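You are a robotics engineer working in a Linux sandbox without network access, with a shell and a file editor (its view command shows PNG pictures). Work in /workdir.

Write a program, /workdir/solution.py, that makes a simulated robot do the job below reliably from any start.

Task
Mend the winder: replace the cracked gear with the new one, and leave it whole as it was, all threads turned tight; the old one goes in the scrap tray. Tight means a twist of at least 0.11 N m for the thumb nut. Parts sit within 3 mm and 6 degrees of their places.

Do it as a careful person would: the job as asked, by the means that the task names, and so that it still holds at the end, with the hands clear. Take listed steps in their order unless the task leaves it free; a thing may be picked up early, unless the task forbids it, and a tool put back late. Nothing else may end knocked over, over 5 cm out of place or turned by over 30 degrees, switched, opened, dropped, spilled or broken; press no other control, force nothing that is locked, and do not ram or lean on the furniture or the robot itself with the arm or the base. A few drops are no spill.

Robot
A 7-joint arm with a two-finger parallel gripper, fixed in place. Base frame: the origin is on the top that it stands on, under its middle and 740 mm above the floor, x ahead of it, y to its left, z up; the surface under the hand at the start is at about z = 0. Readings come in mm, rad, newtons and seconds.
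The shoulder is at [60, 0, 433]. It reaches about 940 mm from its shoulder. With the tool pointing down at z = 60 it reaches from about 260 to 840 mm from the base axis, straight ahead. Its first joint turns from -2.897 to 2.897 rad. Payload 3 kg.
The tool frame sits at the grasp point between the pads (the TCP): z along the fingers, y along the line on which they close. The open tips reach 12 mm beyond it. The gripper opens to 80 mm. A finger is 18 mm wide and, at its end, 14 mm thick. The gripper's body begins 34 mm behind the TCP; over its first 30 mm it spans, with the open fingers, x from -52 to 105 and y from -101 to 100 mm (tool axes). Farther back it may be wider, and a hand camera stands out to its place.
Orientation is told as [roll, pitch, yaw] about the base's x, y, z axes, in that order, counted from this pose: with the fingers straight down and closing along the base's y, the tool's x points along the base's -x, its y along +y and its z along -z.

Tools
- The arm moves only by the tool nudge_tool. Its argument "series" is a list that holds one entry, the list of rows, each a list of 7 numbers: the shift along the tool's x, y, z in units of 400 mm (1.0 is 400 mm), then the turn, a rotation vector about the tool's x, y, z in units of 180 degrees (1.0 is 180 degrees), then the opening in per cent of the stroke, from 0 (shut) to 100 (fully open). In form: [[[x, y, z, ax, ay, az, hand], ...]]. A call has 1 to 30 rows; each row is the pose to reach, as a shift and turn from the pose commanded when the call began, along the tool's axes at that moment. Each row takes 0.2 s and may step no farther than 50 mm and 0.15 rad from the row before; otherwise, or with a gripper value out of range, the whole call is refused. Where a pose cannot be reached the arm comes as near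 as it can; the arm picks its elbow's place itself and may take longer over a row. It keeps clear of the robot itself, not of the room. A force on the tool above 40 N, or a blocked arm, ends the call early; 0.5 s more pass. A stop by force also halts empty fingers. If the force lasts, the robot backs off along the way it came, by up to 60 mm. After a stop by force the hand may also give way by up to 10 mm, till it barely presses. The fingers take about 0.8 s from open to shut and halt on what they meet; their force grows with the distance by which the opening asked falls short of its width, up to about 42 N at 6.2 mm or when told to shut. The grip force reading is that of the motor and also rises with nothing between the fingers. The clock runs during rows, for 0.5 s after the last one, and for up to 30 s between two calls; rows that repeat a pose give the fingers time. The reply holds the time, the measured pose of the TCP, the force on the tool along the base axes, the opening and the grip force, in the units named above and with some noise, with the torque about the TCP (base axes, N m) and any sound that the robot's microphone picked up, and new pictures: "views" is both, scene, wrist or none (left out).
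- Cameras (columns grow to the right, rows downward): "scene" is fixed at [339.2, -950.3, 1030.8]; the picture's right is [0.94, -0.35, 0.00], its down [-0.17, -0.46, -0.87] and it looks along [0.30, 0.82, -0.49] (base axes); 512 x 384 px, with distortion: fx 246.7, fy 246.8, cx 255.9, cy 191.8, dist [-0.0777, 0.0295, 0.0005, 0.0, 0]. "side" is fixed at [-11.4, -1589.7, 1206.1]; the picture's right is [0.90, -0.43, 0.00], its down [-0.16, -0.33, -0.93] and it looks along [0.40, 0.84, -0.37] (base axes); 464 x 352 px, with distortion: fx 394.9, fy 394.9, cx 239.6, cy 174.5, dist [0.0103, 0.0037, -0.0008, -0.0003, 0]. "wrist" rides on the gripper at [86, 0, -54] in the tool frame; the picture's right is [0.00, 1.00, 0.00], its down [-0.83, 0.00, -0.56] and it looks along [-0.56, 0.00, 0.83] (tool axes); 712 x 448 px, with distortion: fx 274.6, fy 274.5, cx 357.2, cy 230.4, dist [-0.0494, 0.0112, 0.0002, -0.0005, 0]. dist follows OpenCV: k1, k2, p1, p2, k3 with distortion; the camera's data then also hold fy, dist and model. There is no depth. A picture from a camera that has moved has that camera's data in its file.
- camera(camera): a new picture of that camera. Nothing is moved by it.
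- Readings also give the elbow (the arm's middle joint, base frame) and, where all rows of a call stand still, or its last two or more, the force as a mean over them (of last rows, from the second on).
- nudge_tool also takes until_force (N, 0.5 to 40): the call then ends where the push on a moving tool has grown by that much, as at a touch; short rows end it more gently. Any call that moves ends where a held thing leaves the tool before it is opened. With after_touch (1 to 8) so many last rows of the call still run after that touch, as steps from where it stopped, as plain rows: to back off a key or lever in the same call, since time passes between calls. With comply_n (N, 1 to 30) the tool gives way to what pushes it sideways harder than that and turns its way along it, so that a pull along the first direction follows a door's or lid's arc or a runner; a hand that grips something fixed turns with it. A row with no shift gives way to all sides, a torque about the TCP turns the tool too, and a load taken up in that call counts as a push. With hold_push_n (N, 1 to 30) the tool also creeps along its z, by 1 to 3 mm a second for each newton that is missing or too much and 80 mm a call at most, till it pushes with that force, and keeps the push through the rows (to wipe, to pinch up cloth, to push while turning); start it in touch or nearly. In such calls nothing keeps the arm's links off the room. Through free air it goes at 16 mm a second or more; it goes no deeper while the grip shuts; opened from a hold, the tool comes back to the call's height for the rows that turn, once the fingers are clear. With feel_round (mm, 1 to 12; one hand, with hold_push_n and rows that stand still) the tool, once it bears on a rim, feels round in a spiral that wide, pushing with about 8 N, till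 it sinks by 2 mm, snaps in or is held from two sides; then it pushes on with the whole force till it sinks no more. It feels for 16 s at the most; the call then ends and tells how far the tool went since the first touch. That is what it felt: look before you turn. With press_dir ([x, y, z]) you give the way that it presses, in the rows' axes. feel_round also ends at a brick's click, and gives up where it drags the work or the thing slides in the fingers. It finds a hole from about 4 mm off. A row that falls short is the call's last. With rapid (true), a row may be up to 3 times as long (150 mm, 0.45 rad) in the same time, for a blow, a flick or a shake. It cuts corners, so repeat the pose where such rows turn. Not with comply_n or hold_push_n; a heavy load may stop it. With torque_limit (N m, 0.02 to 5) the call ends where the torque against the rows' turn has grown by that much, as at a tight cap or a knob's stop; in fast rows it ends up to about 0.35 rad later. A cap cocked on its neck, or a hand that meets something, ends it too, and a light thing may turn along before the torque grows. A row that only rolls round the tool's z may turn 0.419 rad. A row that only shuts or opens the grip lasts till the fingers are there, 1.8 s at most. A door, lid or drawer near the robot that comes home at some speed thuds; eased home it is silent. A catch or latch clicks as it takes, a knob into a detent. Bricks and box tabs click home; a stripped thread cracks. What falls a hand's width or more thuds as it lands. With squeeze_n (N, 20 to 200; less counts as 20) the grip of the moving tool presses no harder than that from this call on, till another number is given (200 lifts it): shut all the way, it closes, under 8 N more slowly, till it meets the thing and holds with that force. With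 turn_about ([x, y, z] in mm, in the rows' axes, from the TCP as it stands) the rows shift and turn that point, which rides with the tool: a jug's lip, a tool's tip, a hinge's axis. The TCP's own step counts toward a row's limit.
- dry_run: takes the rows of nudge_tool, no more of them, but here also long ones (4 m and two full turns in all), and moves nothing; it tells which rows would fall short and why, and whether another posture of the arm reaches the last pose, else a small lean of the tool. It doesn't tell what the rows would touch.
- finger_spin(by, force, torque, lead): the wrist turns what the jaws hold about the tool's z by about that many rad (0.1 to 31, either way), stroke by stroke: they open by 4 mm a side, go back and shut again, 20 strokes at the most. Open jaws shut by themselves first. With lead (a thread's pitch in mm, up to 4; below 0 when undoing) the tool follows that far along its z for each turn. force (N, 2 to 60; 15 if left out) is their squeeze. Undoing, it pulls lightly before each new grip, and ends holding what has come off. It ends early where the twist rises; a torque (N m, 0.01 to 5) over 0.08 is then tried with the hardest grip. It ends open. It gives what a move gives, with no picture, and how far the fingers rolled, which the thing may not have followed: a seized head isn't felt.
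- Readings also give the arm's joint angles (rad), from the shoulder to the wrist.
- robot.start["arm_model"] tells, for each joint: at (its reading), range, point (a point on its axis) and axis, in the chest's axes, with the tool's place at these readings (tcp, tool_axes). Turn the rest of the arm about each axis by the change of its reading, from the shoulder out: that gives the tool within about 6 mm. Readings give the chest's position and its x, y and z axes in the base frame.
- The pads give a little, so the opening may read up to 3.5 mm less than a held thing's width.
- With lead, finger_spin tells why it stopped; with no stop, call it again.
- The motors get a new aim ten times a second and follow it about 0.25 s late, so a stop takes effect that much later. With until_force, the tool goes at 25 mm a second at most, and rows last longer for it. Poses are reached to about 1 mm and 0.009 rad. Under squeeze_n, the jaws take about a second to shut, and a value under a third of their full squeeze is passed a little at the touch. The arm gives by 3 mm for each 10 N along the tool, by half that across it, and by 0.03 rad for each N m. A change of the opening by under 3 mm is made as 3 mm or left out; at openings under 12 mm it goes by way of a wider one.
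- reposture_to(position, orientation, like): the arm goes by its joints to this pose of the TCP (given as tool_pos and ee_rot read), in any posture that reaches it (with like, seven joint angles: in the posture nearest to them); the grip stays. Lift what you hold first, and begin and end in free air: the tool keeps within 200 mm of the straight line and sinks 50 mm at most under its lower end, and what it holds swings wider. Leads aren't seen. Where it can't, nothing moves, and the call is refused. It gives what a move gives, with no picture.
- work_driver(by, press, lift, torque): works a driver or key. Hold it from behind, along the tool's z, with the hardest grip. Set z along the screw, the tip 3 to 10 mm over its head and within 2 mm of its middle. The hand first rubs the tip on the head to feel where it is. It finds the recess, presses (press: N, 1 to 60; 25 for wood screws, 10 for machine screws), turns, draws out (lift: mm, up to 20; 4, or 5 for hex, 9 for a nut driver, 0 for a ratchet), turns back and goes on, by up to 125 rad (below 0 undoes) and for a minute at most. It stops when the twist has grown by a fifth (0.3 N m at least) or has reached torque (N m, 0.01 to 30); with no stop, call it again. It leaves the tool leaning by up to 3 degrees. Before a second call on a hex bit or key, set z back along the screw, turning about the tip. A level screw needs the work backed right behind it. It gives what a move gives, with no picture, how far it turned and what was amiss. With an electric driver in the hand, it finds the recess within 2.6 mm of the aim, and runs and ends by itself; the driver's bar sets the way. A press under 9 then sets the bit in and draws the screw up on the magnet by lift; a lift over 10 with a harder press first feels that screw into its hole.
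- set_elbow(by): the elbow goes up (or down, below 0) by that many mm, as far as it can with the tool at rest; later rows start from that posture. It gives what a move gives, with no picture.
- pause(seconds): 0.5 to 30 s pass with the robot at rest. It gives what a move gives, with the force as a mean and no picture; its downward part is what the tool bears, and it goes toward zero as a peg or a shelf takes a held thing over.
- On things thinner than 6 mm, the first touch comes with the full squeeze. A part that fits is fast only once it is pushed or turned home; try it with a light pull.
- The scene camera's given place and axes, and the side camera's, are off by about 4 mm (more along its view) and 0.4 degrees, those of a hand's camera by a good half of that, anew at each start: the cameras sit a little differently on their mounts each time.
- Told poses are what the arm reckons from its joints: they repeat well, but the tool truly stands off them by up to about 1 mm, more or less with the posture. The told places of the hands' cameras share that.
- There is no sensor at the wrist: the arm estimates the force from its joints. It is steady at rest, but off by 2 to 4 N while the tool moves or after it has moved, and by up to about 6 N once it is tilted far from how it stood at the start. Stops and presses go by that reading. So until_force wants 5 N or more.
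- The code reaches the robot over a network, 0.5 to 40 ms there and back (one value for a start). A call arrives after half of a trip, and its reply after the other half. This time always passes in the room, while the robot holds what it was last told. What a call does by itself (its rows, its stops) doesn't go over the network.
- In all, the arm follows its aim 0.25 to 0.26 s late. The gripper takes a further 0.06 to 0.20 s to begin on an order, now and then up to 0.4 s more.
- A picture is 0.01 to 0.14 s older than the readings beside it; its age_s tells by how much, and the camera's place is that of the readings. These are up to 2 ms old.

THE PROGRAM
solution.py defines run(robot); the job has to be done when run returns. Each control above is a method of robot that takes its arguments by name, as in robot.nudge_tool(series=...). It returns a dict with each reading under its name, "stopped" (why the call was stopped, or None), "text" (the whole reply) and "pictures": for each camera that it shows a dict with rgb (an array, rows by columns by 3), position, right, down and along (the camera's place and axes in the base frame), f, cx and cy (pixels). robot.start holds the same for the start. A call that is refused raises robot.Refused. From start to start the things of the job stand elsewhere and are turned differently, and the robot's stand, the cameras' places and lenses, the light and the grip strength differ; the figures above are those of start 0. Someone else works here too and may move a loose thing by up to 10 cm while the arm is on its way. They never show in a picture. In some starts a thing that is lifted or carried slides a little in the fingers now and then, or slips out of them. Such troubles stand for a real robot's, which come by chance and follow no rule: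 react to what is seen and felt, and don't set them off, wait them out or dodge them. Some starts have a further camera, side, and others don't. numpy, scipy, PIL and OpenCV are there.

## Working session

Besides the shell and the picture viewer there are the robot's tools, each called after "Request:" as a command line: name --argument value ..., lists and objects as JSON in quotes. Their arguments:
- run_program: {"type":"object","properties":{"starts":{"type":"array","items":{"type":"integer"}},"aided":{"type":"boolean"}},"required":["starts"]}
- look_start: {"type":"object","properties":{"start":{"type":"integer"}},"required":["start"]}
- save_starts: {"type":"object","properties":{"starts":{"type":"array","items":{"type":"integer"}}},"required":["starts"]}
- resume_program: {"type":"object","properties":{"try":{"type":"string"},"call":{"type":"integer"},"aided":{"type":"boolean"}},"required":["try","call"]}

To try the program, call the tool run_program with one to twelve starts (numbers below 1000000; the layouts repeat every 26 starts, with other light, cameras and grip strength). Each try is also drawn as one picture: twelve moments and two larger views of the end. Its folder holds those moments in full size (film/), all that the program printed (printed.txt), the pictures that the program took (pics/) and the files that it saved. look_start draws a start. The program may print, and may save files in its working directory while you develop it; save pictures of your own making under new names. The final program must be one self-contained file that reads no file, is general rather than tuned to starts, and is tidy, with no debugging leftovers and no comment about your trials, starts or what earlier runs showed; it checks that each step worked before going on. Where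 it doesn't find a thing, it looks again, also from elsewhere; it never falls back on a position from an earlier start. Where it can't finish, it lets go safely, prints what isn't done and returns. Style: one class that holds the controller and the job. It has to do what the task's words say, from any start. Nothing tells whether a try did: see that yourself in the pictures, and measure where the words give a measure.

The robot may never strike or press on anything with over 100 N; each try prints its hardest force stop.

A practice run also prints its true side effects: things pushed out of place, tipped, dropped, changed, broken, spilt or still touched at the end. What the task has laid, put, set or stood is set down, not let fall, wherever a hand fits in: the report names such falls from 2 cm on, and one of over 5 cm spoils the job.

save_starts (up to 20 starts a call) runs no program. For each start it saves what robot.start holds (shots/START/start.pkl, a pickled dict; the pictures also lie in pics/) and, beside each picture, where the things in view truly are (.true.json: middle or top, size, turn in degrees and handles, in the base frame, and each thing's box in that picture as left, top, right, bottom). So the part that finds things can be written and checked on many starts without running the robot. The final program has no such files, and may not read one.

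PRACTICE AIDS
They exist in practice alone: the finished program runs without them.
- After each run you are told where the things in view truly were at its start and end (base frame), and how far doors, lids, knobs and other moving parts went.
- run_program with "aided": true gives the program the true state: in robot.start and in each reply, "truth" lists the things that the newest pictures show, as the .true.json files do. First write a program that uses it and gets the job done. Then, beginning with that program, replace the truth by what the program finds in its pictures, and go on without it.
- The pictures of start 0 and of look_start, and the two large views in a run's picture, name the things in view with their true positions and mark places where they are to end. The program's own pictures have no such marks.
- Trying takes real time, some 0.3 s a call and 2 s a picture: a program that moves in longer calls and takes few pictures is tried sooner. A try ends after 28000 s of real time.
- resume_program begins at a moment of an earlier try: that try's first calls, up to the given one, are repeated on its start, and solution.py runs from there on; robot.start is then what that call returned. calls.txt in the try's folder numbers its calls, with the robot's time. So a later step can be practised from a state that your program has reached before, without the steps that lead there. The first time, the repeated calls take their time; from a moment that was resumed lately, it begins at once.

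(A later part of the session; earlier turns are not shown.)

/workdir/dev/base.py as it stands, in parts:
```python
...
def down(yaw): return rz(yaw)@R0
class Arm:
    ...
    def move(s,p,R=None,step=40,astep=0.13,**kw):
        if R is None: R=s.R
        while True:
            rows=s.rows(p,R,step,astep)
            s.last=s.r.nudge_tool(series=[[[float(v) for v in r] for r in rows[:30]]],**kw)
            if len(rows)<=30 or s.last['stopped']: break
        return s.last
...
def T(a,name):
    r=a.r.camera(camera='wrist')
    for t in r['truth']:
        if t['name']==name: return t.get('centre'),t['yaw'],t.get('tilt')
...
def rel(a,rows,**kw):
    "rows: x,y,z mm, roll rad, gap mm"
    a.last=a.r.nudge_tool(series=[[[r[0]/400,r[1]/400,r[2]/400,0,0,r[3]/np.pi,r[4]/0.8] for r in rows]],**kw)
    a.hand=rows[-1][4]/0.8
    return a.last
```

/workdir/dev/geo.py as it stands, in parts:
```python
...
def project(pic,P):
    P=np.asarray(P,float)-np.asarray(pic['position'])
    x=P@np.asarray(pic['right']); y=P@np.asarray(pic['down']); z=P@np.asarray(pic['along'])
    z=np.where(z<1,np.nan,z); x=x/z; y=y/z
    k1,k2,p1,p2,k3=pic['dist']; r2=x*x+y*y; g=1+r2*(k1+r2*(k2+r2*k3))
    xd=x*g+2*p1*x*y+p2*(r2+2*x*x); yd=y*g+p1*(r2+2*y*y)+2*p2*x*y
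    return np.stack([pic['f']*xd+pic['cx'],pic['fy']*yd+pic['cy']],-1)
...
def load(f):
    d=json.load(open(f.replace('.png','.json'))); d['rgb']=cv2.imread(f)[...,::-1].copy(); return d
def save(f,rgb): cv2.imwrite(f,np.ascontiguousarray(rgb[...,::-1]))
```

View /workdir/dev/a.png

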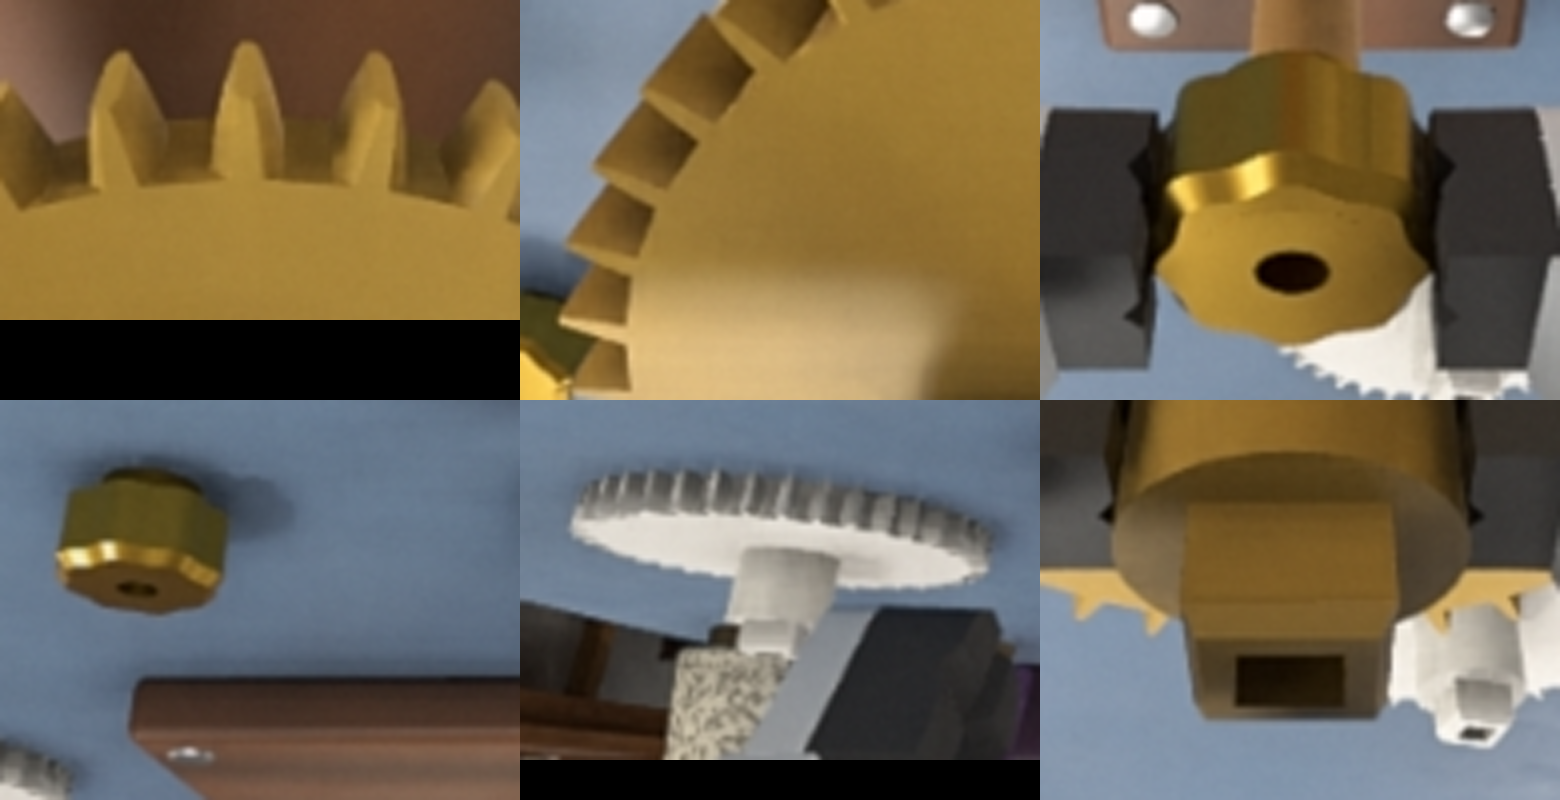

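```bash
cd /workdir/dev && cat > vis.py <<'E'
from types import SimpleNamespace as Record

import cv2
import numpy as np
from scipy.spatial import ConvexHull
from scipy.spatial.transform import Rotation

COLOURS = {
    'table': (118, 140, 172), 'plate': (128, 85, 60), 'brass': (160, 118, 25),
    'steel': (165, 165, 168), 'yellow': (195, 155, 62), 'white': (225, 222, 212),
    'red': (175, 58, 52), 'wood': (185, 135, 85), 'green': (45, 92, 68),
    'hole': (35, 24, 14), 'bore': (62, 58, 50), 'tray': (112, 118, 120), 'finger': (50, 50, 52)}
STUFF = {name: number for number, name in enumerate(COLOURS)}


def turn(vector):
    return Rotation.from_rotvec(vector).as_matrix()


def pose(position=(0, 0, 0), axes=np.eye(3)):
    matrix = np.eye(4)
    matrix[:3, :3], matrix[:3, 3] = axes, position
    return matrix


def upright(position, yaw):
    return pose(position, turn([0, 0, yaw]))


def apply(matrix, points):
    return np.asarray(points, float) @ matrix[:3, :3].T + matrix[:3, 3]


def yaw_of(matrix):
    return np.arctan2(matrix[1, 0], matrix[0, 0])


def solid(stuff, points):
    """A convex body with its face planes and its edges."""
    points = np.asarray(points, float)
    hull = ConvexHull(points)
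    planes = hull.equations
    face, corner = np.nonzero(hull.neighbors > np.arange(len(planes))[:, None])
    other = hull.neighbors[face, corner]
    sharp = (planes[face, :3] * planes[other, :3]).sum(1) < 0.99999
    face, corner, other = face[sharp], corner[sharp], other[sharp]
    ends = np.stack([hull.simplices[face, (corner + k) % 3] for k in (1, 2)], 1)
    middle = (points.min(0) + points.max(0)) / 2
    return Record(stuff=STUFF[stuff], points=points, ends=ends, middle=middle,
                  sides=np.stack([planes[face], planes[other]], 1),
                  planes=np.unique(planes.round(6), axis=0),
                  radius=np.linalg.norm(points - middle, axis=1).max())


def lathe(stuff, profile, at=(0, 0), sides=32):
    angles = np.arange(sides) * 2 * np.pi / sides
    return solid(stuff, [(at[0] + r * np.cos(a), at[1] + r * np.sin(a), z)
                         for r, z in profile for a in angles])


def block(stuff, xs, ys, profile):
    return solid(stuff, [(x + i * inset, y + j * inset, z) for inset, z in profile
                         for x, i in zip(xs, (1, -1)) for y, j in zip(ys, (1, -1))])


def ring_of(stuff, points, count):
    return [solid(stuff, np.asarray(points) @ turn([0, 0, 2 * np.pi * k / count]).T) for k in range(count)]


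def tint(rgb):
    """Colour in a form that shade and exposure change little."""
    logs = np.log(np.asarray(rgb, np.float32) + 10)
    return logs - 0.7 * logs.mean(-1, keepdims=True)


TINTS = tint(list(COLOURS.values()))


def make_view(picture, mount=np.eye(4)):
    u, _, vt = np.linalg.svd(np.column_stack([picture[k] for k in ('right', 'down', 'along')]))
    told = pose(picture['position'], u @ vt)
    rgb = cv2.GaussianBlur(picture['rgb'].astype(np.float32), (0, 0), 0.6)
    return Record(told=told, camera=told @ mount, rgb=rgb, tint=tint(rgb), hand=[],
                  focal=np.array([picture['f'], picture.get('fy', picture['f'])]),
                  centre=np.array([picture['cx'], picture['cy']]),
                  dist=np.array(picture.get('dist', np.zeros(5)), float))


def distort(view, flat):
    k1, k2, p1, p2, k3 = view.dist
    x, y = flat[..., 0], flat[..., 1]
    r2 = x * x + y * y
    gain = 1 + r2 * (k1 + r2 * (k2 + r2 * k3))
    return np.stack([x * gain + 2 * p1 * x * y + p2 * (r2 + 2 * x * x),
                     y * gain + 2 * p2 * x * y + p1 * (r2 + 2 * y * y)], -1)


def project(view, points):
    """Pixels of base-frame points; those far outside the lens's field land outside the picture."""
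    local = (points - view.camera[:3, 3]) @ view.camera[:3, :3]
    flat = local[..., :2] / np.maximum(local[..., 2:], 1e-3)
    flat = np.where(np.abs(flat).max(-1, keepdims=True) < 1.7, flat, 1.7)
    return distort(view, flat) * view.focal + view.centre


def rays(view, pixels):
    seen = (pixels - view.centre) / view.focal
    flat = seen.copy()
    for _ in range(6):
        flat += seen - distort(view, flat)
    ways = np.column_stack([flat, np.ones(len(flat))]) @ view.camera[:3, :3].T
    return ways / np.linalg.norm(ways, axis=1, keepdims=True)


def in_picture(view, pixels, margin=0):
    return ((pixels >= margin) & (pixels <= np.array(view.rgb.shape[1::-1]) - 1 - margin)).all(-1)


def sample(image, pixels):
    pixels = pixels.astype(np.float32)
    return cv2.remap(image, pixels[..., 0], pixels[..., 1], cv2.INTER_LINEAR, borderMode=cv2.BORDER_REPLICATE)


def cast(view, pixels, things):
    """What the model shows at these pixels: its stuff, the index of its thing and its distance."""
    ways = rays(view, pixels)
    stuff, owner = np.zeros(len(ways), int), np.full(len(ways), -1)
    depth = np.full(len(ways), np.inf)
    for index, thing in enumerate(list(things) + view.hand):
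        eye = apply(np.linalg.inv(thing.pose), view.camera[:3, 3])
        local = ways @ thing.pose[:3, :3]
        for body in thing.shape:
            offset = body.middle - eye
            near = np.nonzero((local @ offset) ** 2 > offset @ offset - body.radius ** 2)[0]
            if not len(near):
                continue
            slope = local[near] @ body.planes[:, :3].T + 1e-12
            crossing = -(body.planes[:, :3] @ eye + body.planes[:, 3]) / slope
            enter = np.where(slope < 0, crossing, 0).max(1)
            first = (enter > 0) & (enter < np.where(slope > 0, crossing, np.inf).min(1)) & (enter < depth[near])
            near = near[first]
            stuff[near], owner[near], depth[near] = body.stuff, index, enter[first]
    return stuff, owner, depth


def outline(view, things, index, spacing=3.0):
    """Points on the visible borders between one thing's stuffs and what lies beside them."""
    thing = things[index]
    eye = np.append(apply(np.linalg.inv(thing.pose), view.camera[:3, 3]), 1)
    ends, middles, stuff, tags = [], [], [], []
    for number, body in enumerate(thing.shape):
        front = body.sides @ eye > 0
        rim = body.ends[front[:, 0] != front[:, 1]]
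        ends.append(body.points[rim])
        middles += [body.middle] * len(rim)
        stuff += [body.stuff] * len(rim)
        tags += [(number, a, b) for a, b in rim]
    ends = np.concatenate(ends)
    spans = np.linalg.norm(ends[:, 1] - ends[:, 0], axis=1) * view.focal[0]
    spans /= np.linalg.norm(ends.mean(1) - eye[:3], axis=1) * spacing
    counts = np.ceil(spans).astype(int)
    edge = np.repeat(np.arange(len(ends)), counts)
    share = (np.arange(len(edge)) - (np.cumsum(counts) - counts)[edge] + 0.5) / counts[edge]
    way = ends[edge, 1] - ends[edge, 0]
    points = ends[edge, 0] + way * share[:, None]
    pixels = project(view, apply(thing.pose, points))
    tangent = (project(view, apply(thing.pose, points + 0.01 * way)) - pixels) * 100 / counts[edge, None]
    length = np.linalg.norm(tangent, axis=1) + 1e-9
    normals = tangent[:, ::-1] * [1, -1] / length[:, None]
    inward = project(view, apply(thing.pose, 0.95 * points + 0.05 * np.array(middles)[edge])) - pixels
    normals *= -np.sign((inward * normals).sum(1))[:, None]
    keep = np.nonzero(in_picture(view, pixels, 4) & (length > 0.4))[0]
    beside = np.concatenate([pixels[keep] + k * normals[keep] for k in (-1.0, 1.5)])
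    (inner, outer), (owner, neighbour), _ = (x.reshape(2, -1) for x in cast(view, beside, things))
    seen = (owner == index) & (inner == np.array(stuff)[edge][keep]) & (outer != inner) & (neighbour < len(things))
    keep = keep[seen]
    return Record(points=points[keep], normals=normals[keep], weights=np.minimum(length[keep] / spacing, 1),
                  inner=inner[seen], outer=outer[seen], tags=np.array(tags)[edge][keep], share=share[keep])


def find_edges(view, pixels, border, reach):
    """How far along each normal the expected change of colour lies, and how plain it is (0 to 1)."""
    steps = np.arange(-reach - 3, reach + 3.1, 0.5)
    track = pixels[:, None] + steps[None, :, None] * border.normals[:, None]
    tints, colours = sample(view.tint, track), sample(view.rgb, track)
    expected = TINTS[border.outer] - TINTS[border.inner]
    size = np.linalg.norm(expected, axis=1, keepdims=True)
    change = tints[:, 8:-4] - tints[:, 4:-8]
    along = (change * (expected / size)[:, None]).sum(2)
    across = np.sqrt(np.maximum((change ** 2).sum(2) - along ** 2, 0))
    score = (along - 0.5 * across) / size
    best = np.argmax(score * (1 - 0.3 * (steps[6:-6] / reach) ** 2), 1)
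    rows = np.arange(len(best))
    window = colours[rows[:, None], best[:, None] + np.arange(1, 12)]
    contrast = window[:, 8] - window[:, 2]
    slope = np.maximum((np.diff(window, axis=1) * contrast[:, None]).sum(2), 0) ** 2
    slope *= np.hanning(14)[2:-2] ** 0.5
    shift = slope @ np.arange(-2.25, 2.3, 0.5) / (slope.sum(1) + 1e-9)
    return steps[best + 6] + shift, np.clip((score[rows, best] - 0.08) / 0.17, 0, 1)


def pixel_slopes(view, points, normals):
    """Pixels along the normals for each mm that the points move along the base axes."""
    pixels = project(view, points)
    return pixels, np.column_stack([((project(view, points + 0.1 * e) - pixels) * normals).sum(1) * 10
                                    for e in np.eye(3)])


def fit(views, things, free, reaches=(8, 4, 2, 2), mount=None):
    """Moves things (and the camera's mount, if given) till their outlines lie on the pictures' edges.

    free maps a thing's index to the spread allowed round its present pose: three shifts in mm and
    three turns in rad, in base axes. Each such thing gets a `match`, the share of its outline that
    was found, and a `spread`, the uncertainty of its pose.
    """
    spreads = np.concatenate(list(free.values()) + [[2.5, 2.5, 2.5, 0.006, 0.006, 0.006]])
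    if mount is None:
        spreads[-6:] = 1e-6
    moved = np.zeros(len(spreads))
    for reach in reaches:
        terms = []
        for view in views:
            for slot, index in enumerate(free):
                border = outline(view, things, index)
                if len(border.points):
                    pixels = project(view, apply(things[index].pose, border.points))
                    offset, plain = find_edges(view, pixels, border, reach)
                    terms.append((view, slot, things[index], border, pixels + offset[:, None] * border.normals, plain))
        for tolerance in np.array([1.0, 0.7, 0.5, 0.5]) * (reach + 1):
            normal, pull = np.diag(spreads ** -2.0), -moved / spreads ** 2
            tally = np.full((len(free), 2), [0, 1e-9])
            for view, slot, thing, border, edges, plain in terms:
                points = apply(thing.pose, border.points)
                pixels, slopes = pixel_slopes(view, points, border.normals)
                miss = ((edges - pixels) * border.normals).sum(1)
                rows = np.zeros((len(miss), len(spreads)))
                rows[:, 6 * slot:6 * slot + 6] = np.hstack([slopes, np.cross(points - thing.pose[:3, 3], slopes)])
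                eye, axes = view.camera[:3, 3], view.camera[:3, :3]
                rows[:, -6:] = -np.hstack([slopes @ axes, np.cross(points - eye, slopes) @ axes])
                weights = border.weights * plain * np.maximum(1 - (miss / tolerance) ** 2, 0) ** 2
                normal += rows.T @ (rows * weights[:, None])
                pull += rows.T @ (miss * weights)
                tally[slot] += (border.weights * plain)[np.abs(miss) < 1].sum(), border.weights.sum()
            step = np.linalg.solve(normal, pull)
            moved += step
            for slot, index in enumerate(free):
                thing, part = things[index], step[6 * slot:6 * slot + 6]
                thing.pose = pose(thing.pose[:3, 3] + part[:3], turn(part[3:]) @ thing.pose[:3, :3])
            if mount is not None:
                mount = mount @ pose(step[-6:-3], turn(step[-3:]))
                for view in views:
                    view.camera = view.told @ mount
    errors = np.sqrt(np.diag(np.linalg.inv(normal)))
    for slot, index in enumerate(free):
        things[index].match = tally[slot, 0] / tally[slot, 1]
        things[index].support = tally[slot, 0]
        things[index].spread = errors[6 * slot:6 * slot + 6]
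    return mount
E
cat > shapes.py <<'E'
from vis import *
P=dict(pu0=-199.,pu1=108.,pv=49.,ph=20.,pb=1.5,su0=-188.,su1=98.,sv=38.,sr=5.5,sh=1.5,wr=12.,bu=-81.,ar=4.,ah=67.,st=74.,bh=69.,
 gr=56.4,gh=10.,tr=62.5,tw0=2.3,tw1=0.9,tt0=1.2,tt1=0.25,tz=3.,hr=15.,hz=34.,sq=8.,sqt=7.,sqz=41.,bo=4.4,gt=44.,
 fr=46.,f0=13.,f1=17.,s0=19.,s1=16.,sz=108.,s2=13.,bt=112.,
 ce=15.,ch=10.,ci=8.5,aw=8.,a0=0.,a1=8.,al=54.,hu=42.,hr0=8.5,hr1=8.5,hz1=44.,ht=46.,hr2=6.5,
 nr=14.,nv=12.6,n0=5.,n1=16.,nc=1.3,ncr=8.,nh=3.,nw=1.0)
def shapes(p):
    p=Record(**p); S={}
    S['plate']=[block('plate',(p.pu0,p.pu1),(-p.pv,p.pv),[(p.pb,0),(0,p.pb),(0,p.ph-p.pb),(p.pb,p.ph)])]
    S['plate']+=[lathe('steel',[(p.sr,p.ph),(0.6*p.sr,p.ph+p.sh)],(u,v),16) for u in (p.su0,p.su1) for v in (-p.sv,p.sv)]
    S['plate']+=[lathe('brass',[(p.wr,p.ph),(p.wr,21)],(u,0),24) for u in (0,p.bu)]
    S['plate']+=[lathe('steel',[(p.ar,21),(p.ar,p.ah)],(0,0),16),lathe('steel',[(3,p.ah),(3,p.st-.7),(2.3,p.st)],(0,0),16),lathe('steel',[(p.ar,21),(p.ar,p.bh-2),(2.5,p.bh)],(p.bu,0),16)]
    for n,st,ho in (('old','yellow','hole'),('new','white','bore')):
        tooth=[(r,s*w,z) for s in (-1,1) for r,w,z in [(55,p.tt0,0),(55,p.tw0,p.tz),(55,p.tw0,p.gh-p.tz),(55,p.tt0,p.gh),(p.tr,p.tt1,0),(p.tr,p.tw1,p.tz),(p.tr,p.tw1,p.gh-p.tz),(p.tr,p.tt1,p.gh)]]
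        S[n]=[lathe(st,[(p.gr,0),(p.gr,p.gh)],sides=80),lathe(st,[(p.hr,p.gh),(p.hr,p.hz)]),block(st,(-p.sq,p.sq),(-p.sq,p.sq),[(0,p.hz),(0,p.sqz),(p.sq-p.sqt,p.gt)]),block(ho,(-p.bo,p.bo),(-p.bo,p.bo),[(0,p.gt),(0,p.gt+.05)])]+ring_of(st,tooth,40)
    S['bobbin']=[lathe('red',[(p.fr,p.f0),(p.fr,p.f1)],sides=64),lathe('wood',[(p.s0,p.f1),(p.s1,p.sz),(p.s2,p.bt)]),lathe('red',[(21,0),(21,p.f0)],sides=14)]
    S['crank']=ring_of('green',block('green',(p.ci,p.ce),(-p.ce,p.ce),[(0,0),(0,p.ch)]).points,4)+[block('green',(p.ce,p.al),(-p.aw,p.aw),[(0,p.a0),(0,p.a1)]),lathe('wood',[(p.hr0,p.a1),(p.hr1,p.hz1),(p.hr2,p.ht)],(p.hu,0),24)]
    c,s=np.cos(np.pi/8),np.sin(np.pi/8)
    lobe=[q for k,z in ((0,p.n0),(0,p.n1),(p.nc,18)) for q in [(0,0,z),(p.nr-k,p.nw,z),(p.nr-k,-p.nw,z),((p.nv-k)*c,(p.nv-k)*s,z),((p.nv-k)*c,-(p.nv-k)*s,z)]]
    S['nut']=ring_of('brass',lobe,8)+[lathe('brass',[(p.ncr,0),(p.ncr,p.n0)],sides=16),lathe('hole',[(p.nh,18),(p.nh,18.05)],sides=16)]
    return S
def fingers(gap):
    g=gap/2
    return [solid('finger',[(x,s*y,z) for x in (-w,w) for y,z,w in pts]) if 0 else solid('finger',[(sx*w,s*y,z) for y,z,w in pts for sx in (-1,1)]) for s in (-1,1)
            for pts in ([(g,13,10.5),(g+16,13,10.5),(g,-13,10.5),(g+19,-13,10.5)],[(g+2,-13,11),(g+19,-13,11),(g+2,-45,14),(g+34,-45,14)])]
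def draw(view,things,idx=None,sc=2,box=None,meas=True):
    im=cv2.resize(np.clip(view.rgb,0,255).astype(np.uint8),None,fx=sc,fy=sc,interpolation=cv2.INTER_CUBIC)
    for i in (range(len(things)) if idx is None else idx):
        b=outline(view,things,i)
        if not len(b.points): continue
        px=project(view,apply(things[i].pose,b.points)); off,pl=find_edges(view,px,b,2)
        for q,o,w in zip(px,off,pl):
            col=(0,255,0) if (abs(o)<0.6 and w>.5) else (0,255,255) if (abs(o)<1.2 and w>.5) else (255,0,255)
            cv2.circle(im,tuple(np.round(((q+.5)*sc-.5)*16).astype(int)),16,col,-1,cv2.LINE_AA,4)
    if box: im=im[box[1]*sc:box[3]*sc,box[0]*sc:box[2]*sc]
    return im
E
cat > geofit.py <<'E'
import pickle,copy,json,time,sys
from shapes import *
from geo import save
try: P.update(json.load(open('P.json')))
except FileNotFoundError: pass
S=shapes(P)
Y=np.radians(45); W=upright([548,251,0],Y)
def V(r,n,gap):
    d=pickle.load(open(f'../runs/{r}_start0/{n}.pkl','rb')); v=make_view(d['pic']); v.tool=pose(d['p'],d['R']); v.name=n
    v.hand=[Record(shape=fingers(gap),pose=v.tool)]; return v
def TH(n,p): return Record(name=n,shape=S[n],pose=p)
base=lambda:dict(plate=W.copy(),old=W@pose([0,0,21]),bobbin=W@pose([-81,0,21]),crank=W@pose([0.5,0,56],turn([0,.07,0])),nut=W@pose([0,0,67]),new=upright([681,446,0],np.radians(-62)))
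def mk(names,**o):
    b=base(); b.update(o); return [TH(n,b[n]) for n in names.split()]
tn=upright([711,201,0],np.radians(68)); tc=W@pose([-42,-150,0]); tb=upright([499,-11,0],Y)
groups=[([V('003',f'v{i}',80) for i in range(4)]+[V('003','g',80)],mk('plate old bobbin crank nut new')),
 ([V('009',n,80) for n in ('bare0','bare1','bare2','part0','part1','part2')],mk('plate new bobbin crank nut',nut=tn,crank=tc,bobbin=tb)),
 ([V('009','nonut',50),V('009','precrank',36)],mk('plate old bobbin crank new')),
 ([V('009','hand_gear',30)],mk('plate old',old=upright([548.5,251,88],Y))),
 ([V('009','gear0',30)],mk('plate old')),
 ([V('009','hand_bob',32)],mk('plate old bobbin',bobbin=upright([491,193.5,96],Y))),
 ([V('009','hand_crank',17)],mk('plate old bobbin crank',crank=W@pose([0.5,0,88.5],turn([0,.07,0])))),
 ([V('009','hand_nut',25.5)],mk('plate old bobbin crank nut',nut=upright([548,251,133],np.radians(67)))),
 ([V('009','tab_thu',50)],mk('plate nut',nut=tn)),
 ([V('009','tab_cra',50)],mk('plate crank',crank=tc)),
]
t=time.time()
vs,th=groups[0]
mount=fit(vs,th,{0:[1,1,.01,1e-4,1e-4,.01],2:[2,2,.5,.01,.01,1e-3],5:[2,2,.1,.002,.002,.02]},(12,8,4,2),mount=np.eye(4))
print(time.time()-t,mount[:3,3],Rotation.from_matrix(mount[:3,:3]).as_rotvec(),[(x.name,round(getattr(x,'match',0),2)) for x in th])
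for vs,th in groups:
    for v in vs: v.camera=v.told@mount
    fit(vs,th,{i:[3,3,1,.02,.02,1e-3 if x.name=='bobbin' else .03] for i,x in enumerate(th)},(8,4,3))
# joint refinement with dimensions; every view gets a small free pose
keys=[k for k in P if k not in ('bu','ph','gt','bt')]
for it in range(int(sys.argv[1])):
    pert=[shapes({**P,k:P[k]+0.02}) for k in keys]; S=shapes(P)
    nth=sum(len(t) for _,t in groups); nv=sum(len(v) for v,_ in groups); N=len(keys)+6*nth+6*nv+6
    H=np.zeros((N,N)); g=np.zeros(N); o=len(keys); ov=o+6*nth; res=[]
    H[:o,:o]+=np.eye(o)*1.0
    for vs,th in groups:
        for x in th: x.shape=S[x.name]
        for v in vs:
            for i,x in enumerate(th):
                b=outline(v,th,i)
                if not len(b.points): continue
                Pw=apply(x.pose,b.points); px,sl=pixel_slopes(v,Pw,b.normals); off,pl=find_edges(v,px,b,3 if it<3 else 2)
                w=b.weights*pl*np.maximum(1-(off/(3 if it<3 else 1.5))**2,0)**2; J=np.zeros((len(w),N))
                base_i=np.cumsum([0]+[len(s.points) for s in x.shape])[b.tags[:,0]]
                for k,Sp in enumerate(pert):
                    A=np.concatenate([s.points for s in Sp[x.name]])
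                    q=A[base_i+b.tags[:,1]]*(1-b.share[:,None])+A[base_i+b.tags[:,2]]*b.share[:,None]
                    J[:,k]=(((q-b.points)@x.pose[:3,:3].T)*sl).sum(1)/0.02
                J[:,o+6*i:o+6*i+6]=np.hstack([sl,np.cross(Pw-x.pose[:3,3],sl)])
                e,ax=v.camera[:3,3],v.camera[:3,:3]; J[:,-6:]=J[:,ov:ov+6]=-np.hstack([sl@ax,np.cross(Pw-e,sl)@ax])
                H+=J.T@(J*w[:,None]); g+=J.T@(off*w); res.append(off[w>.3])
            if not hasattr(v,'d'): v.d=np.zeros(6)
            pr=np.array([.15]*3+[.0005]*3)**-2*10; H[ov:ov+6,ov:ov+6]+=np.diag(pr); g[ov:ov+6]-=pr*v.d; v.ov=ov; ov+=6
        for i,x in enumerate(th):
            x.o=o+6*i; H[x.o:x.o+6,x.o:x.o+6]+=np.diag([.1,.1,.1,100,100,1e6 if x.name=='bobbin' else 100])
            z=x.pose[2,3]; tgt=0 if abs(z)<3 else 21 if abs(z-21)<3 else 67 if (x.name=='nut' and abs(z-67)<3) else None
            if tgt is not None:
                H[x.o+2,x.o+2]+=300; g[x.o+2]+=300*(tgt-z)
                tl=np.cross(x.pose[:3,2],[0,0,1]); 
                for a in (0,1): H[x.o+3+a,x.o+3+a]+=3e6; g[x.o+3+a]+=3e6*tl[a]
        o+=6*len(th)
    H[-6:,-6:]+=np.diag([.1]*3+[1e3]*3)
    d=np.linalg.solve(H,g)
    for k,kk in enumerate(keys): P[kk]+=d[k]
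    mount=mount@pose(d[-6:-3],turn(d[-3:]))
    for vs,th in groups:
        for x in th: x.pose=pose(x.pose[:3,3]+d[x.o:x.o+3],turn(d[x.o+3:x.o+6])@x.pose[:3,:3])
        for v in vs: v.d+=d[v.ov:v.ov+6]; v.camera=v.told@mount@pose(v.d[:3],turn(v.d[3:]))
    r=np.concatenate(res); print(it,len(r),r.std().round(3),np.abs(d[:len(keys)]).max().round(2))
print({k:round(float(v),2) for k,v in P.items()}); json.dump(P,open('P.json','w'))
print(mount[:3,3],Rotation.from_matrix(mount[:3,:3]).as_rotvec())
np.set_printoptions(precision=2,suppress=True)
for vs,th in groups:
    print([ (v.name,v.d[:3]) for v in vs])
    print('   ',*[f"{x.name} {(np.linalg.inv(th[0].pose)@x.pose if i else x.pose)[:3,3]} {np.degrees(Rotation.from_matrix((np.linalg.inv(th[0].pose)@x.pose if i else x.pose)[:3,:3]).as_rotvec())};" for i,x in enumerate(th)])
pickle.dump((groups,mount),open('groups.pkl','wb'))
E
rm -f P.json; time python3 geofit.py 9
```

```text
0.5351581573486328 [ 2.94179006 -5.41720912  1.19148431] [-0.01429514 -0.00657451 -0.00025403] [('plate', np.float64(0.6)), ('old', 0), ('bobbin', np.float64(0.59)), ('crank', 0), ('nut', 0), ('new', np.float64(0.42))]
0 12009 0.721 3.74
1 13856 0.648 1.18
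2 14543 0.575 0.54
3 13189 0.368 0.36
4 12930 0.357 0.37
5 12986 0.352 0.34
6 12975 0.35 0.14
7 12951 0.35 0.09
8 12842 0.348 0.12
{'pu0': -204.9, 'pu1': 113.99, 'pv': 51.49, 'ph': 20.0, 'pb': 3.57, 'su0': -191.42, 'su1': 100.6, 'sv': 37.97, 'sr': 5.59, 'sh': 0.24, 'wr': 12.03, 'bu': -81.0, 'ar': 4.05, 'ah': 67.66, 'st': 75.4, 'bh': 70.68, 'gr': 56.84, 'gh': 12.48, 'tr': 62.75, 'tw0': 3.41, 'tw1': 0.98, 'tt0': 1.15, 'tt1': 0.41, 'tz': 2.72, 'hr': 14.54, 'hz': 35.83, 'sq': 7.29, 'sqt': 7.28, 'sqz': 44.16, 'bo': 4.27, 'gt': 44.0, 'fr': 45.93, 'f0': 16.93, 'f1': 21.19, 's0': 20.16, 's1': 15.22, 'sz': 109.42, 's2': 13.86, 'bt': 112.0, 'ce': 14.81, 'ch': 9.77, 'ci': 8.59, 'aw': 7.84, 'a0': 0.84, 'a1': 8.94, 'al': 55.01, 'hu': 45.26, 'hr0': 8.84, 'hr1': 8.92, 'hz1': 42.27, 'ht': 45.05, 'hr2': 7.67, 'nr': 12.72, 'nv': 13.86, 'n0': 4.97, 'n1': 16.34, 'nc': 1.53, 'ncr': 8.65, 'nh': 3.08, 'nw': 1.91}
[ 1.90122614 -1.35259172 -2.6224345 ] [-0.00180756 -0.00209182  0.00108591]
[('v0', array([ 0.12, -0.06,  0.08])), ('v1', array([-0.16, -0.18, -0.03])), ('v2', array([0.07, 0.15, 0.01])), ('v3', array([ 0.07, -0.1 , -0.01])), ('g', array([ 0.  , -0.07,  0.03]))]
    plate [549.12 251.73  -0.03] [ 0.    0.04 45.04]; old [-0.43  0.35 21.1 ] [-0.02 -0.04  0.03]; bobbin [-81.46   0.11  20.96] [-0.01 -0.03 -0.02]; crank [-0.43  0.3  56.8 ] [ 0.25  3.71 -0.03]; nut [-0.54  0.16 67.06] [-0.02 -0.04  1.78]; new [232.81  44.48   0.21] [   0.03   -0.04 -107.02];
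[('bare0', array([-0.01,  0.  , -0.04])), ('bare1', array([0.02, 0.14, 0.01])), ('bare2', array([-0.12,  0.04, -0.03])), ('part0', array([0.07, 0.07, 0.01])), ('part1', array([ 0.01, -0.11,  0.02])), ('part2', array([-0.07,  0.06,  0.03]))]
    plate [547.95 251.54  -0.37] [ 0.01  0.   45.04]; new [232.73  44.43   0.36] [  -0.02   -0.01 -107.27]; bobbin [-219.7  -151.27    0.47] [-0.    0.   -0.05]; crank [ -41.13 -148.97    0.51] [-0.01  0.   -1.51]; nut [  79.74 -151.1     0.4 ] [-0.01  0.   22.61];
[('nonut', array([0.06, 0.12, 0.03])), ('precrank', array([-0.06, -0.16,  0.02]))]
    plate [549.23 251.55   0.02] [-0.   -0.02 45.11]; old [-0.01  0.21 21.01] [ 0.02  0.02 -0.07]; bobbin [-81.37   0.31  21.04] [ 0.04 -0.01 -0.11]; crank [-0.39  0.2  57.31] [ 1.74  4.45 -0.09]; new [234.11  43.98  -0.09] [  -0.01    0.02 -107.02];
[('hand_gear', array([-0.,  0., -0.]))]
    plate [548.98 251.27  -0.01] [-0.01 -0.01 44.96]; old [ 0.5  -0.48 88.18] [-0.18  0.04 -0.06];
[('gear0', array([ 0.  ,  0.02, -0.03]))]
    plate [548.86 251.49  -0.11] [-0.03 -0.06 44.95]; old [ 0.08 -0.05 21.16] [ 0.06  0.06 -0.03];
[('hand_bob', array([ 0., -0.,  0.]))]
    plate [548.99 251.58   0.  ] [-0.    0.   45.09]; old [ 0.16  0.   21.  ] [ 0.   -0.   -0.35]; bobbin [-81.55  -0.62  96.03] [-0.15 -0.1  -0.09];
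[('hand_crank', array([ 0.  ,  0.04, -0.05]))]
    plate [549.35 251.97  -0.02] [ 0.   -0.01 45.25]; old [-0.3   0.18 20.95] [ 0.    0.01 -0.19]; bobbin [-81.53   0.31  21.03] [ 0.    0.01 -0.25]; crank [-0.17  0.21 89.16] [-0.05  4.75 -0.83];
[('hand_nut', array([-0.  ,  0.03, -0.04]))]
    plate [548.73 251.39  -0.  ] [ 0.   -0.01 45.19]; old [ 0.35  0.16 20.98] [ 0.    0.01 -0.07]; bobbin [-81.01   0.31  20.97] [ 0.    0.03 -0.19]; crank [-0.5   0.21 57.47] [ 2.18  5.29 -0.05]; nut [ -1.42  -1.03 133.61] [ 0.39  1.25 22.97];
[('tab_thu', array([-0.  ,  0.  , -0.01]))]
    plate [549.23 251.14  -0.01] [-0.01 -0.   44.93]; nut [  79.66 -150.23   -0.01] [ 0.   -0.   23.34];
[('tab_cra', array([-0.,  0., -0.]))]
    plate [547.02 249.12  -0.  ] [ 0.   -0.   44.68]; crank [ -39.14 -149.58    0.  ] [-0.    0.    0.32];
real	0m35.836s
user	0m43.512s
sys	0m1.147s
```

```bash
cd /workdir/dev && cat > t.py <<'E'
from shapes import *
from geo import save
import pickle
groups,mount=pickle.load(open('groups.pkl','rb'))
def D(g,k,box): return draw(groups[g][0][k],groups[g][1],sc=2,box=box)
save('a.png',np.vstack([np.hstack([D(0,0,(130,110,530,340)),D(0,4,(160,110,560,340))]),np.hstack([D(3,0,(160,40,560,420)),D(7,0,(160,40,560,420))])]))
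E
python3 t.py
```

```text
(no output)
```

View /workdir/dev/a.png

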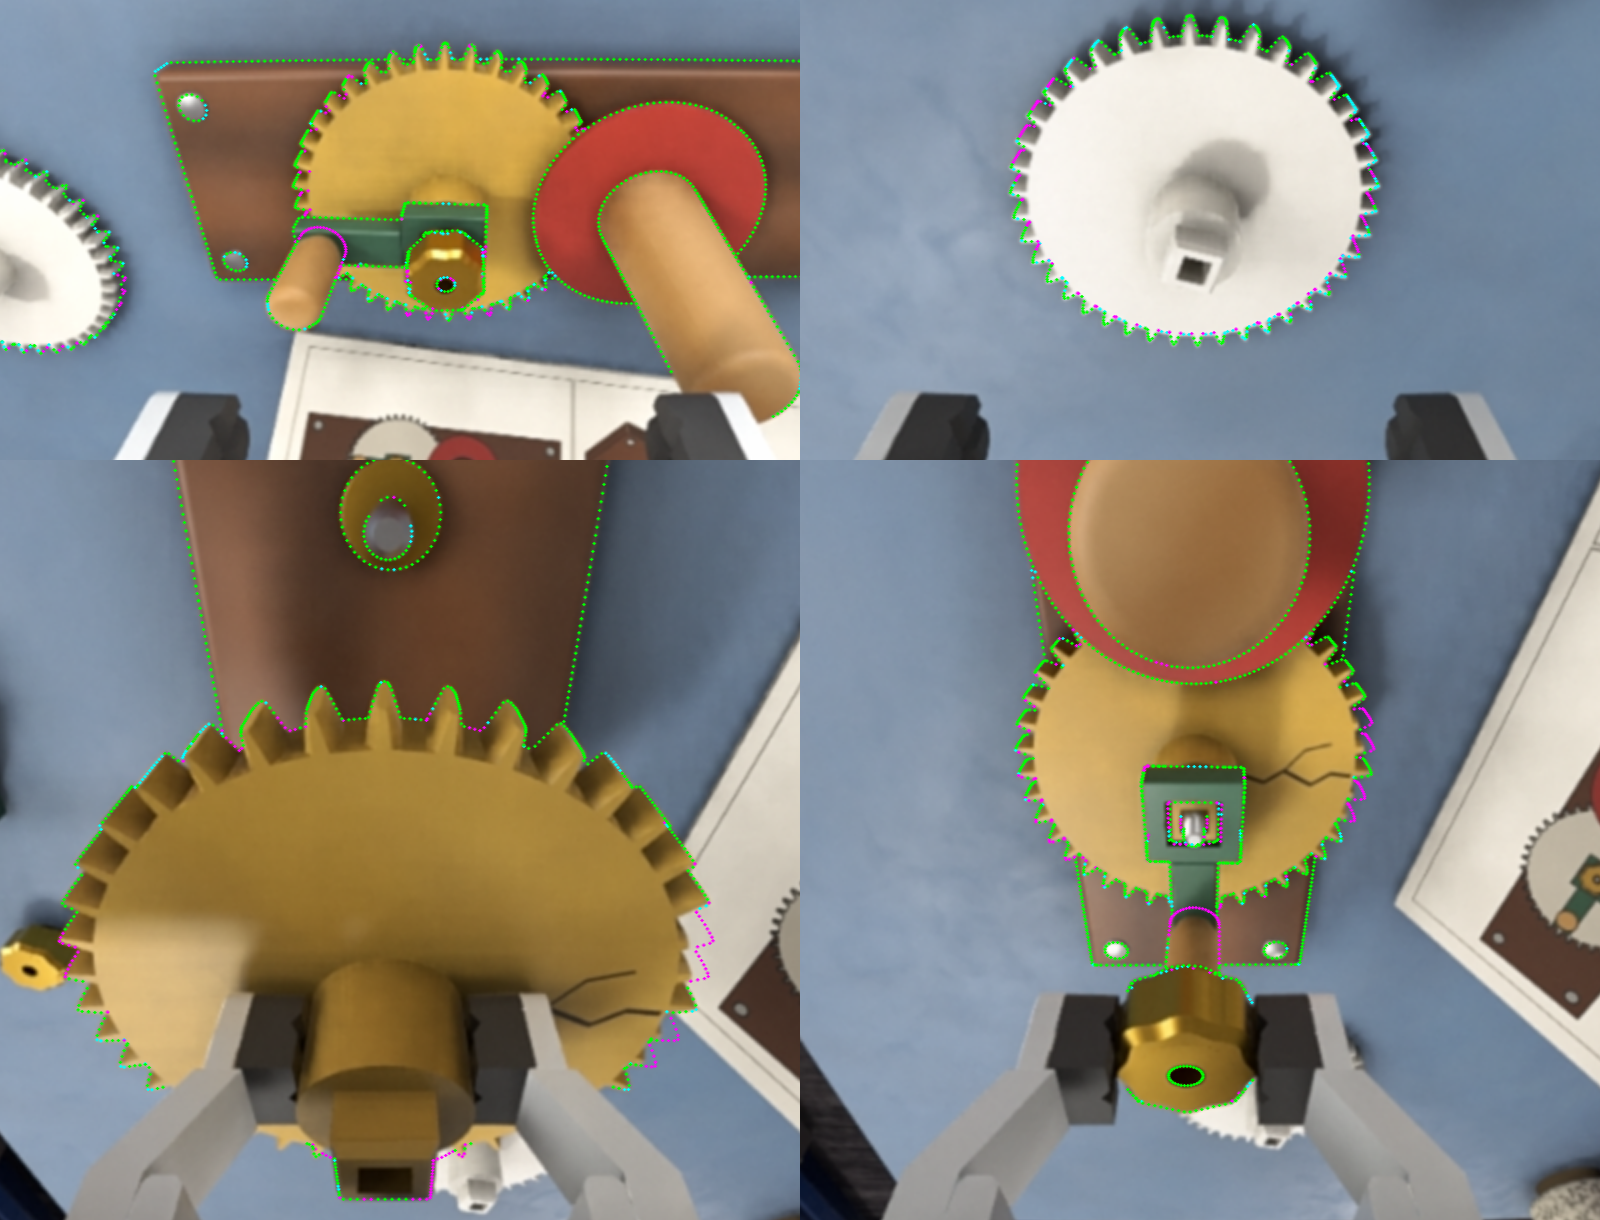

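```bash
cd /workdir/dev && python3 - <<'E'
import json,re
P=json.load(open('P.json')); P.update(sqz=42.,sq=7.7,sqt=7.,pb=2.,pb0=2.,pv=50.5,pu0=-204,pu1=113,hb=2.,hbz=2.5,nr=13.9,nv=12.7,nw=1.2,sh=1.0)
json.dump(P,open('P.json','w'))
s=open('shapes.py').read()
s=s.replace("[(p.pb,0),(0,p.pb),(0,p.ph-p.pb),(p.pb,p.ph)]","[(p.pb0,0),(0,p.pb0),(0,p.ph-p.pb),(0.3*p.pb,p.ph-0.3*p.pb),(p.pb,p.ph)]")
s=s.replace("[(p.hr0,p.a1),(p.hr1,p.hz1)","[(p.hr0-p.hb,p.a1),(p.hr0,p.a1+p.hbz),(p.hr1,p.hz1)")
open('shapes.py','w').write(s)
s=open('geofit.py').read()
s=s.replace("('bu','ph','gt','bt')","('bu','ph','gt','bt','sqz')").replace("np.radians(67)","np.radians(68+22.5)").replace("np.radians(68));","np.radians(68+22.5));").replace("nut=W@pose([0,0,67])","nut=W@upright([0,0,67],np.pi/8)")
open('geofit.py','w').write(s)
E
python3 geofit.py 8 | cut -c1-1300 | head -14
cd /workdir && cat dev/base.py > solution.py; cat >> solution.py <<'E'
def run(robot):
    a=Arm(robot); d=np.radians
    G=np.array([548,251,0.]); Y=d(45); D=down(Y)
    a.move([460,200,400],D); a.move(G+[0,0,230],D); a.move(G+[0,0,200],D)
    def rep(tag):
        print(tag,np.round(D.T@(a.p-G-[0,0,200]),1),np.round(1000*Rot.from_matrix(D.T@a.R).as_rotvec()).astype(int),a.last['force'])
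    rep('start')
    for i in range(2): rel(a,[[0,0,0,0,80]]*2); rep('zero')
    a.last=robot.pause(seconds=3); rep('pause')
    for ax in (1,0):
        for st in (0.1,0.1,0.1,0.3,0.3,-0.1,-0.1,-0.3,-0.3,1,-1):
            r=[0,0,0,0,80]; r[ax]=st; rel(a,[r]); rep(f'ax{ax} {st}')
    for i in range(4): rel(a,[[0,0,k,0,80] for k in (1,2,3)]); rep('down3')
    for i in range(4): rel(a,[[0.1*k,0.1*k,k,0,80] for k in (1,2,3)]); rep('down3 +.3')
    for i in range(4): rel(a,[[-0.1*k,-0.1*k,k,0,80] for k in (1,2,3)]+[[-.3,-.3,3,0,80]]*5); rep('down3 -.3 wait')
E
```

```text
0.5279300212860107 [ 1.67468283 -1.61565414 -2.61271241] [-0.00305816 -0.00136629  0.00186691] [('plate', np.float64(0.78)), ('old', 0), ('bobbin', np.float64(0.92)), ('crank', 0), ('nut', 0), ('new', np.float64(0.72))]
0 14289 0.589 2.03
1 14793 0.529 0.79
2 14209 0.507 0.67
3 12894 0.357 0.86
4 12777 0.348 0.49
5 12718 0.342 0.23
6 12724 0.341 0.12
7 12728 0.342 0.1
{'pu0': -205.38, 'pu1': 114.58, 'pv': 52.18, 'ph': 20.0, 'pb': 6.86, 'su0': -191.34, 'su1': 100.59, 'sv': 38.09, 'sr': 5.68, 'sh': -0.06, 'wr': 11.96, 'bu': -81.0, 'ar': 4.06, 'ah': 65.14, 'st': 74.86, 'bh': 69.83, 'gr': 56.92, 'gh': 12.07, 'tr': 62.73, 'tw0': 3.37, 'tw1': 1.0, 'tt0': 1.54, 'tt1': 0.48, 'tz': 2.44, 'hr': 14.6, 'hz': 35.5, 'sq': 7.72, 'sqt': 7.07, 'sqz': 42.0, 'bo': 4.33, 'gt': 44.0, 'fr': 45.94, 'f0': 16.63, 'f1': 20.83, 's0': 20.16, 's1': 15.29, 'sz': 108.63, 's2': 13.69, 'bt': 112.0, 'ce': 14.86, 'ch': 9.5, 'ci': 8.42, 'aw': 7.82, 'a0': 0.52, 'a1': 9.04, 'al': 54.98, 'hu': 45.31, 'hr0': 8.92, 'hr1': 8.91, 'hz1': 42.12, 'ht': 44.74, 'hr2': 7.73, 'nr': 13.57, 'nv': 12.52, 'n0': 4.52, 'n1': 16.05, 'nc': 1.7, 'ncr': 9.12, 'nh': 3.04, 'nw': 1.16, 'pb0': 3.39, 'hb': 3.4, 'hbz': 6.16}
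[ 1.97968892 -1.94060832 -2.4984368 ] [-0.0031182  -0.00198861  0.00049893]
[('v0', array([ 0.12, -0.07,  0.06])), ('v1', array([-0.17, -0.06, -0.01])), ('v2', array([ 0.07,  0.09, -0.02])), ('v3', array([ 0.04, -0.05, -0.01])), ('g', array([ 0.  , -0.06,  0.04]))]
    plate [549.13 251.99   0.07] [-0.02  0.03 45.09]; old [-0.69  0.03 20.98] [ 0.01 -0.04  0.02]; bobbin [-81.79  -0.21  20.82] [ 0.03 -0.03 -0.08]; crank [-0.66  0.01 56.35] [0.37 3.66 0.05]; nut [-0.75 -0.15 66.93] [-0.   -0.04 24.27]; new [232.56  44.23   0.12] [   0.05   -0.01 -107.02];
[('bare0', array([-0.01,  0.08, -0.13])), ('bare1', array([0.02, 0.01, 0.02])), ('bare2', array([-0.09,  0.03,  0.  ])), ('part0', array([0.07, 0.06, 0.01])), ('part1', array([ 0.01, -0.12,  0.02])), ('part2', array([-0.06,  0.09,  0.02]))]
```

Request:
run_program --starts '[0]' --aided true

```text
start 0: the program ran to its end; ended at 43 s after 40 calls; force stops 0; side effects: none; picture: runs/010_start0/film.png
truly, at the start (base frame, mm): new gear middle [681.0, 446.0, 22.0], turned -62.0 degrees; bobbin middle [491.0, 194.0, 77.0], turned 45.0 degrees; crank middle [563.0, 266.0, 78.0], turned 45.0 degrees; thumb nut middle [548.0, 251.0, 76.0], turned 45.0 degrees; cracked gear middle [548.0, 251.0, 43.0], turned 45.0 degrees; scrap tray top [269.0, -141.0, 4.0], turned 45.0 degrees; leaflet middle [312.0, 340.0, 133.0], turned 34.0 degrees
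truly, at the end (base frame, mm): new gear middle [681.0, 446.0, 22.0], turned -62.0 degrees; bobbin middle [491.0, 194.0, 77.0], turned 45.0 degrees; crank middle [563.0, 266.0, 78.0], turned 45.0 degrees; thumb nut middle [548.0, 251.0, 76.0], turned 45.0 degrees; cracked gear middle [548.0, 251.0, 43.0], turned 45.0 degrees; scrap tray top [269.0, -141.0, 4.0], turned 45.0 degrees; leaflet middle [312.0, 340.0, 133.0], turned 34.0 degrees
start [-0.1  0.1  0.1] [-2  0  1] [2.6, 1.4, 1.0]
zero [0.  0.3 0. ] [-2  0  0] [2.6, 1.2, 0.8]
zero [0.  0.3 0.1] [-2  0  2] [2.7, 1.4, 0.9]
pause [0.  0.3 0.1] [-1  0 -1] [2.8, 1.3, 0.8]
ax1 0.1 [0.  0.3 0. ] [-1  0 -1] [2.8, 1.1, 0.9]
ax1 0.1 [0.  0.3 0.1] [-1  0 -1] [2.7, 1.2, 0.8]
ax1 0.1 [0.  0.3 0.1] [-1  0 -1] [2.7, 1.2, 0.8]
ax1 0.3 [0.  0.3 0. ] [-1  0 -1] [2.7, 1.1, 0.8]
ax1 0.3 [-0.3  1.   0. ] [-2 -2  1] [3.1, 0.9, 1.1]
ax1 -0.1 [-0.5  1.1  0.2] [-2  0  1] [2.9, 0.7, 1.1]
ax1 -0.1 [-0.5  1.1  0.2] [-2  0  1] [2.8, 0.7, 1.2]
ax1 -0.3 [-0.5  1.1  0.2] [-2  0  1] [2.7, 0.4, 1.0]
ax1 -0.3 [-0.5  0.2  0.5] [-2  0  1] [2.4, 0.7, 1.6]
ax1 1 [0.  1.  0.5] [-1  0  0] [2.7, 0.6, 1.8]
ax1 -1 [-0.3  0.1  0.4] [-2  0  2] [2.6, 0.4, 1.5]
ax0 0.1 [-0.3  0.1  0.4] [-2  0  2] [2.6, 0.3, 1.6]
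ax0 0.1 [-0.3  0.1  0.4] [-2  0  2] [2.7, 0.5, 1.6]
ax0 0.1 [-0.3  0.1  0.4] [-2  0  2] [2.5, 0.5, 1.7]
ax0 0.3 [ 0.4 -0.3  0.6] [-2  0  2] [2.6, 0.5, 1.1]
ax0 0.3 [ 0.4 -0.2  0.5] [-2  0  2] [2.7, 0.5, 1.2]
ax0 -0.1 [ 0.4 -0.2  0.6] [-2  0  2] [2.7, 0.5, 1.5]
ax0 -0.1 [ 0.4 -0.2  0.6] [-2  0  2] [2.6, 0.6, 1.3]
ax0 -0.3 [ 0.4 -0.2  0.6] [-2  0  2] [2.7, 0.4, 1.2]
ax0 -0.3 [-0.4  0.4  0.4] [-1  0  0] [1.9, -0.2, 0.9]
ax0 1 [ 0.4 -0.4  0.6] [-2  0  2] [1.4, 0.2, 0.9]
ax0 -1 [-0.2  0.4  0.5] [-2  0  2] [1.7, 0.2, 0.9]
down3 [-0.3  0.3  2.8] [-2  0  2] [1.6, 0.1, 1.4]
down3 [-0.3  0.4  6.2] [-2  0  2] [1.6, -0.7, 1.0]
down3 [0.1 0.5 9.6] [-2  0  2] [1.7, -1.2, 1.4]
down3 [-0.1  0.4 12.2] [-2  0  2] [1.0, -1.4, 1.4]
down3 +.3 [-0.1  0.4 15.2] [-2  0  2] [0.2, -1.2, 1.7]
down3 +.3 [ 0.4  0.8 18. ] [-2  0  2] [0.5, -0.4, 0.9]
down3 +.3 [ 0.4  0.8 21.2] [-2  0  2] [0.4, -0.2, 1.0]
down3 +.3 [ 0.7  1.3 24.1] [-2  0  2] [0.2, -1.8, 0.8]
down3 -.3 wait [ 1.1  1.2 27.2] [-2  0  2] [0.7, -1.1, 0.9]
down3 -.3 wait [ 0.4  0.8 30.3] [-2  0  2] [0.4, -0.7, 0.5]
down3 -.3 wait [ 0.4  0.5 33.4] [-2  0  2] [0.6, -0.9, 0.1]
down3 -.3 wait [ 0.   0.1 36.7] [-2  0  2] [0.3, -1.2, -0.3]
```

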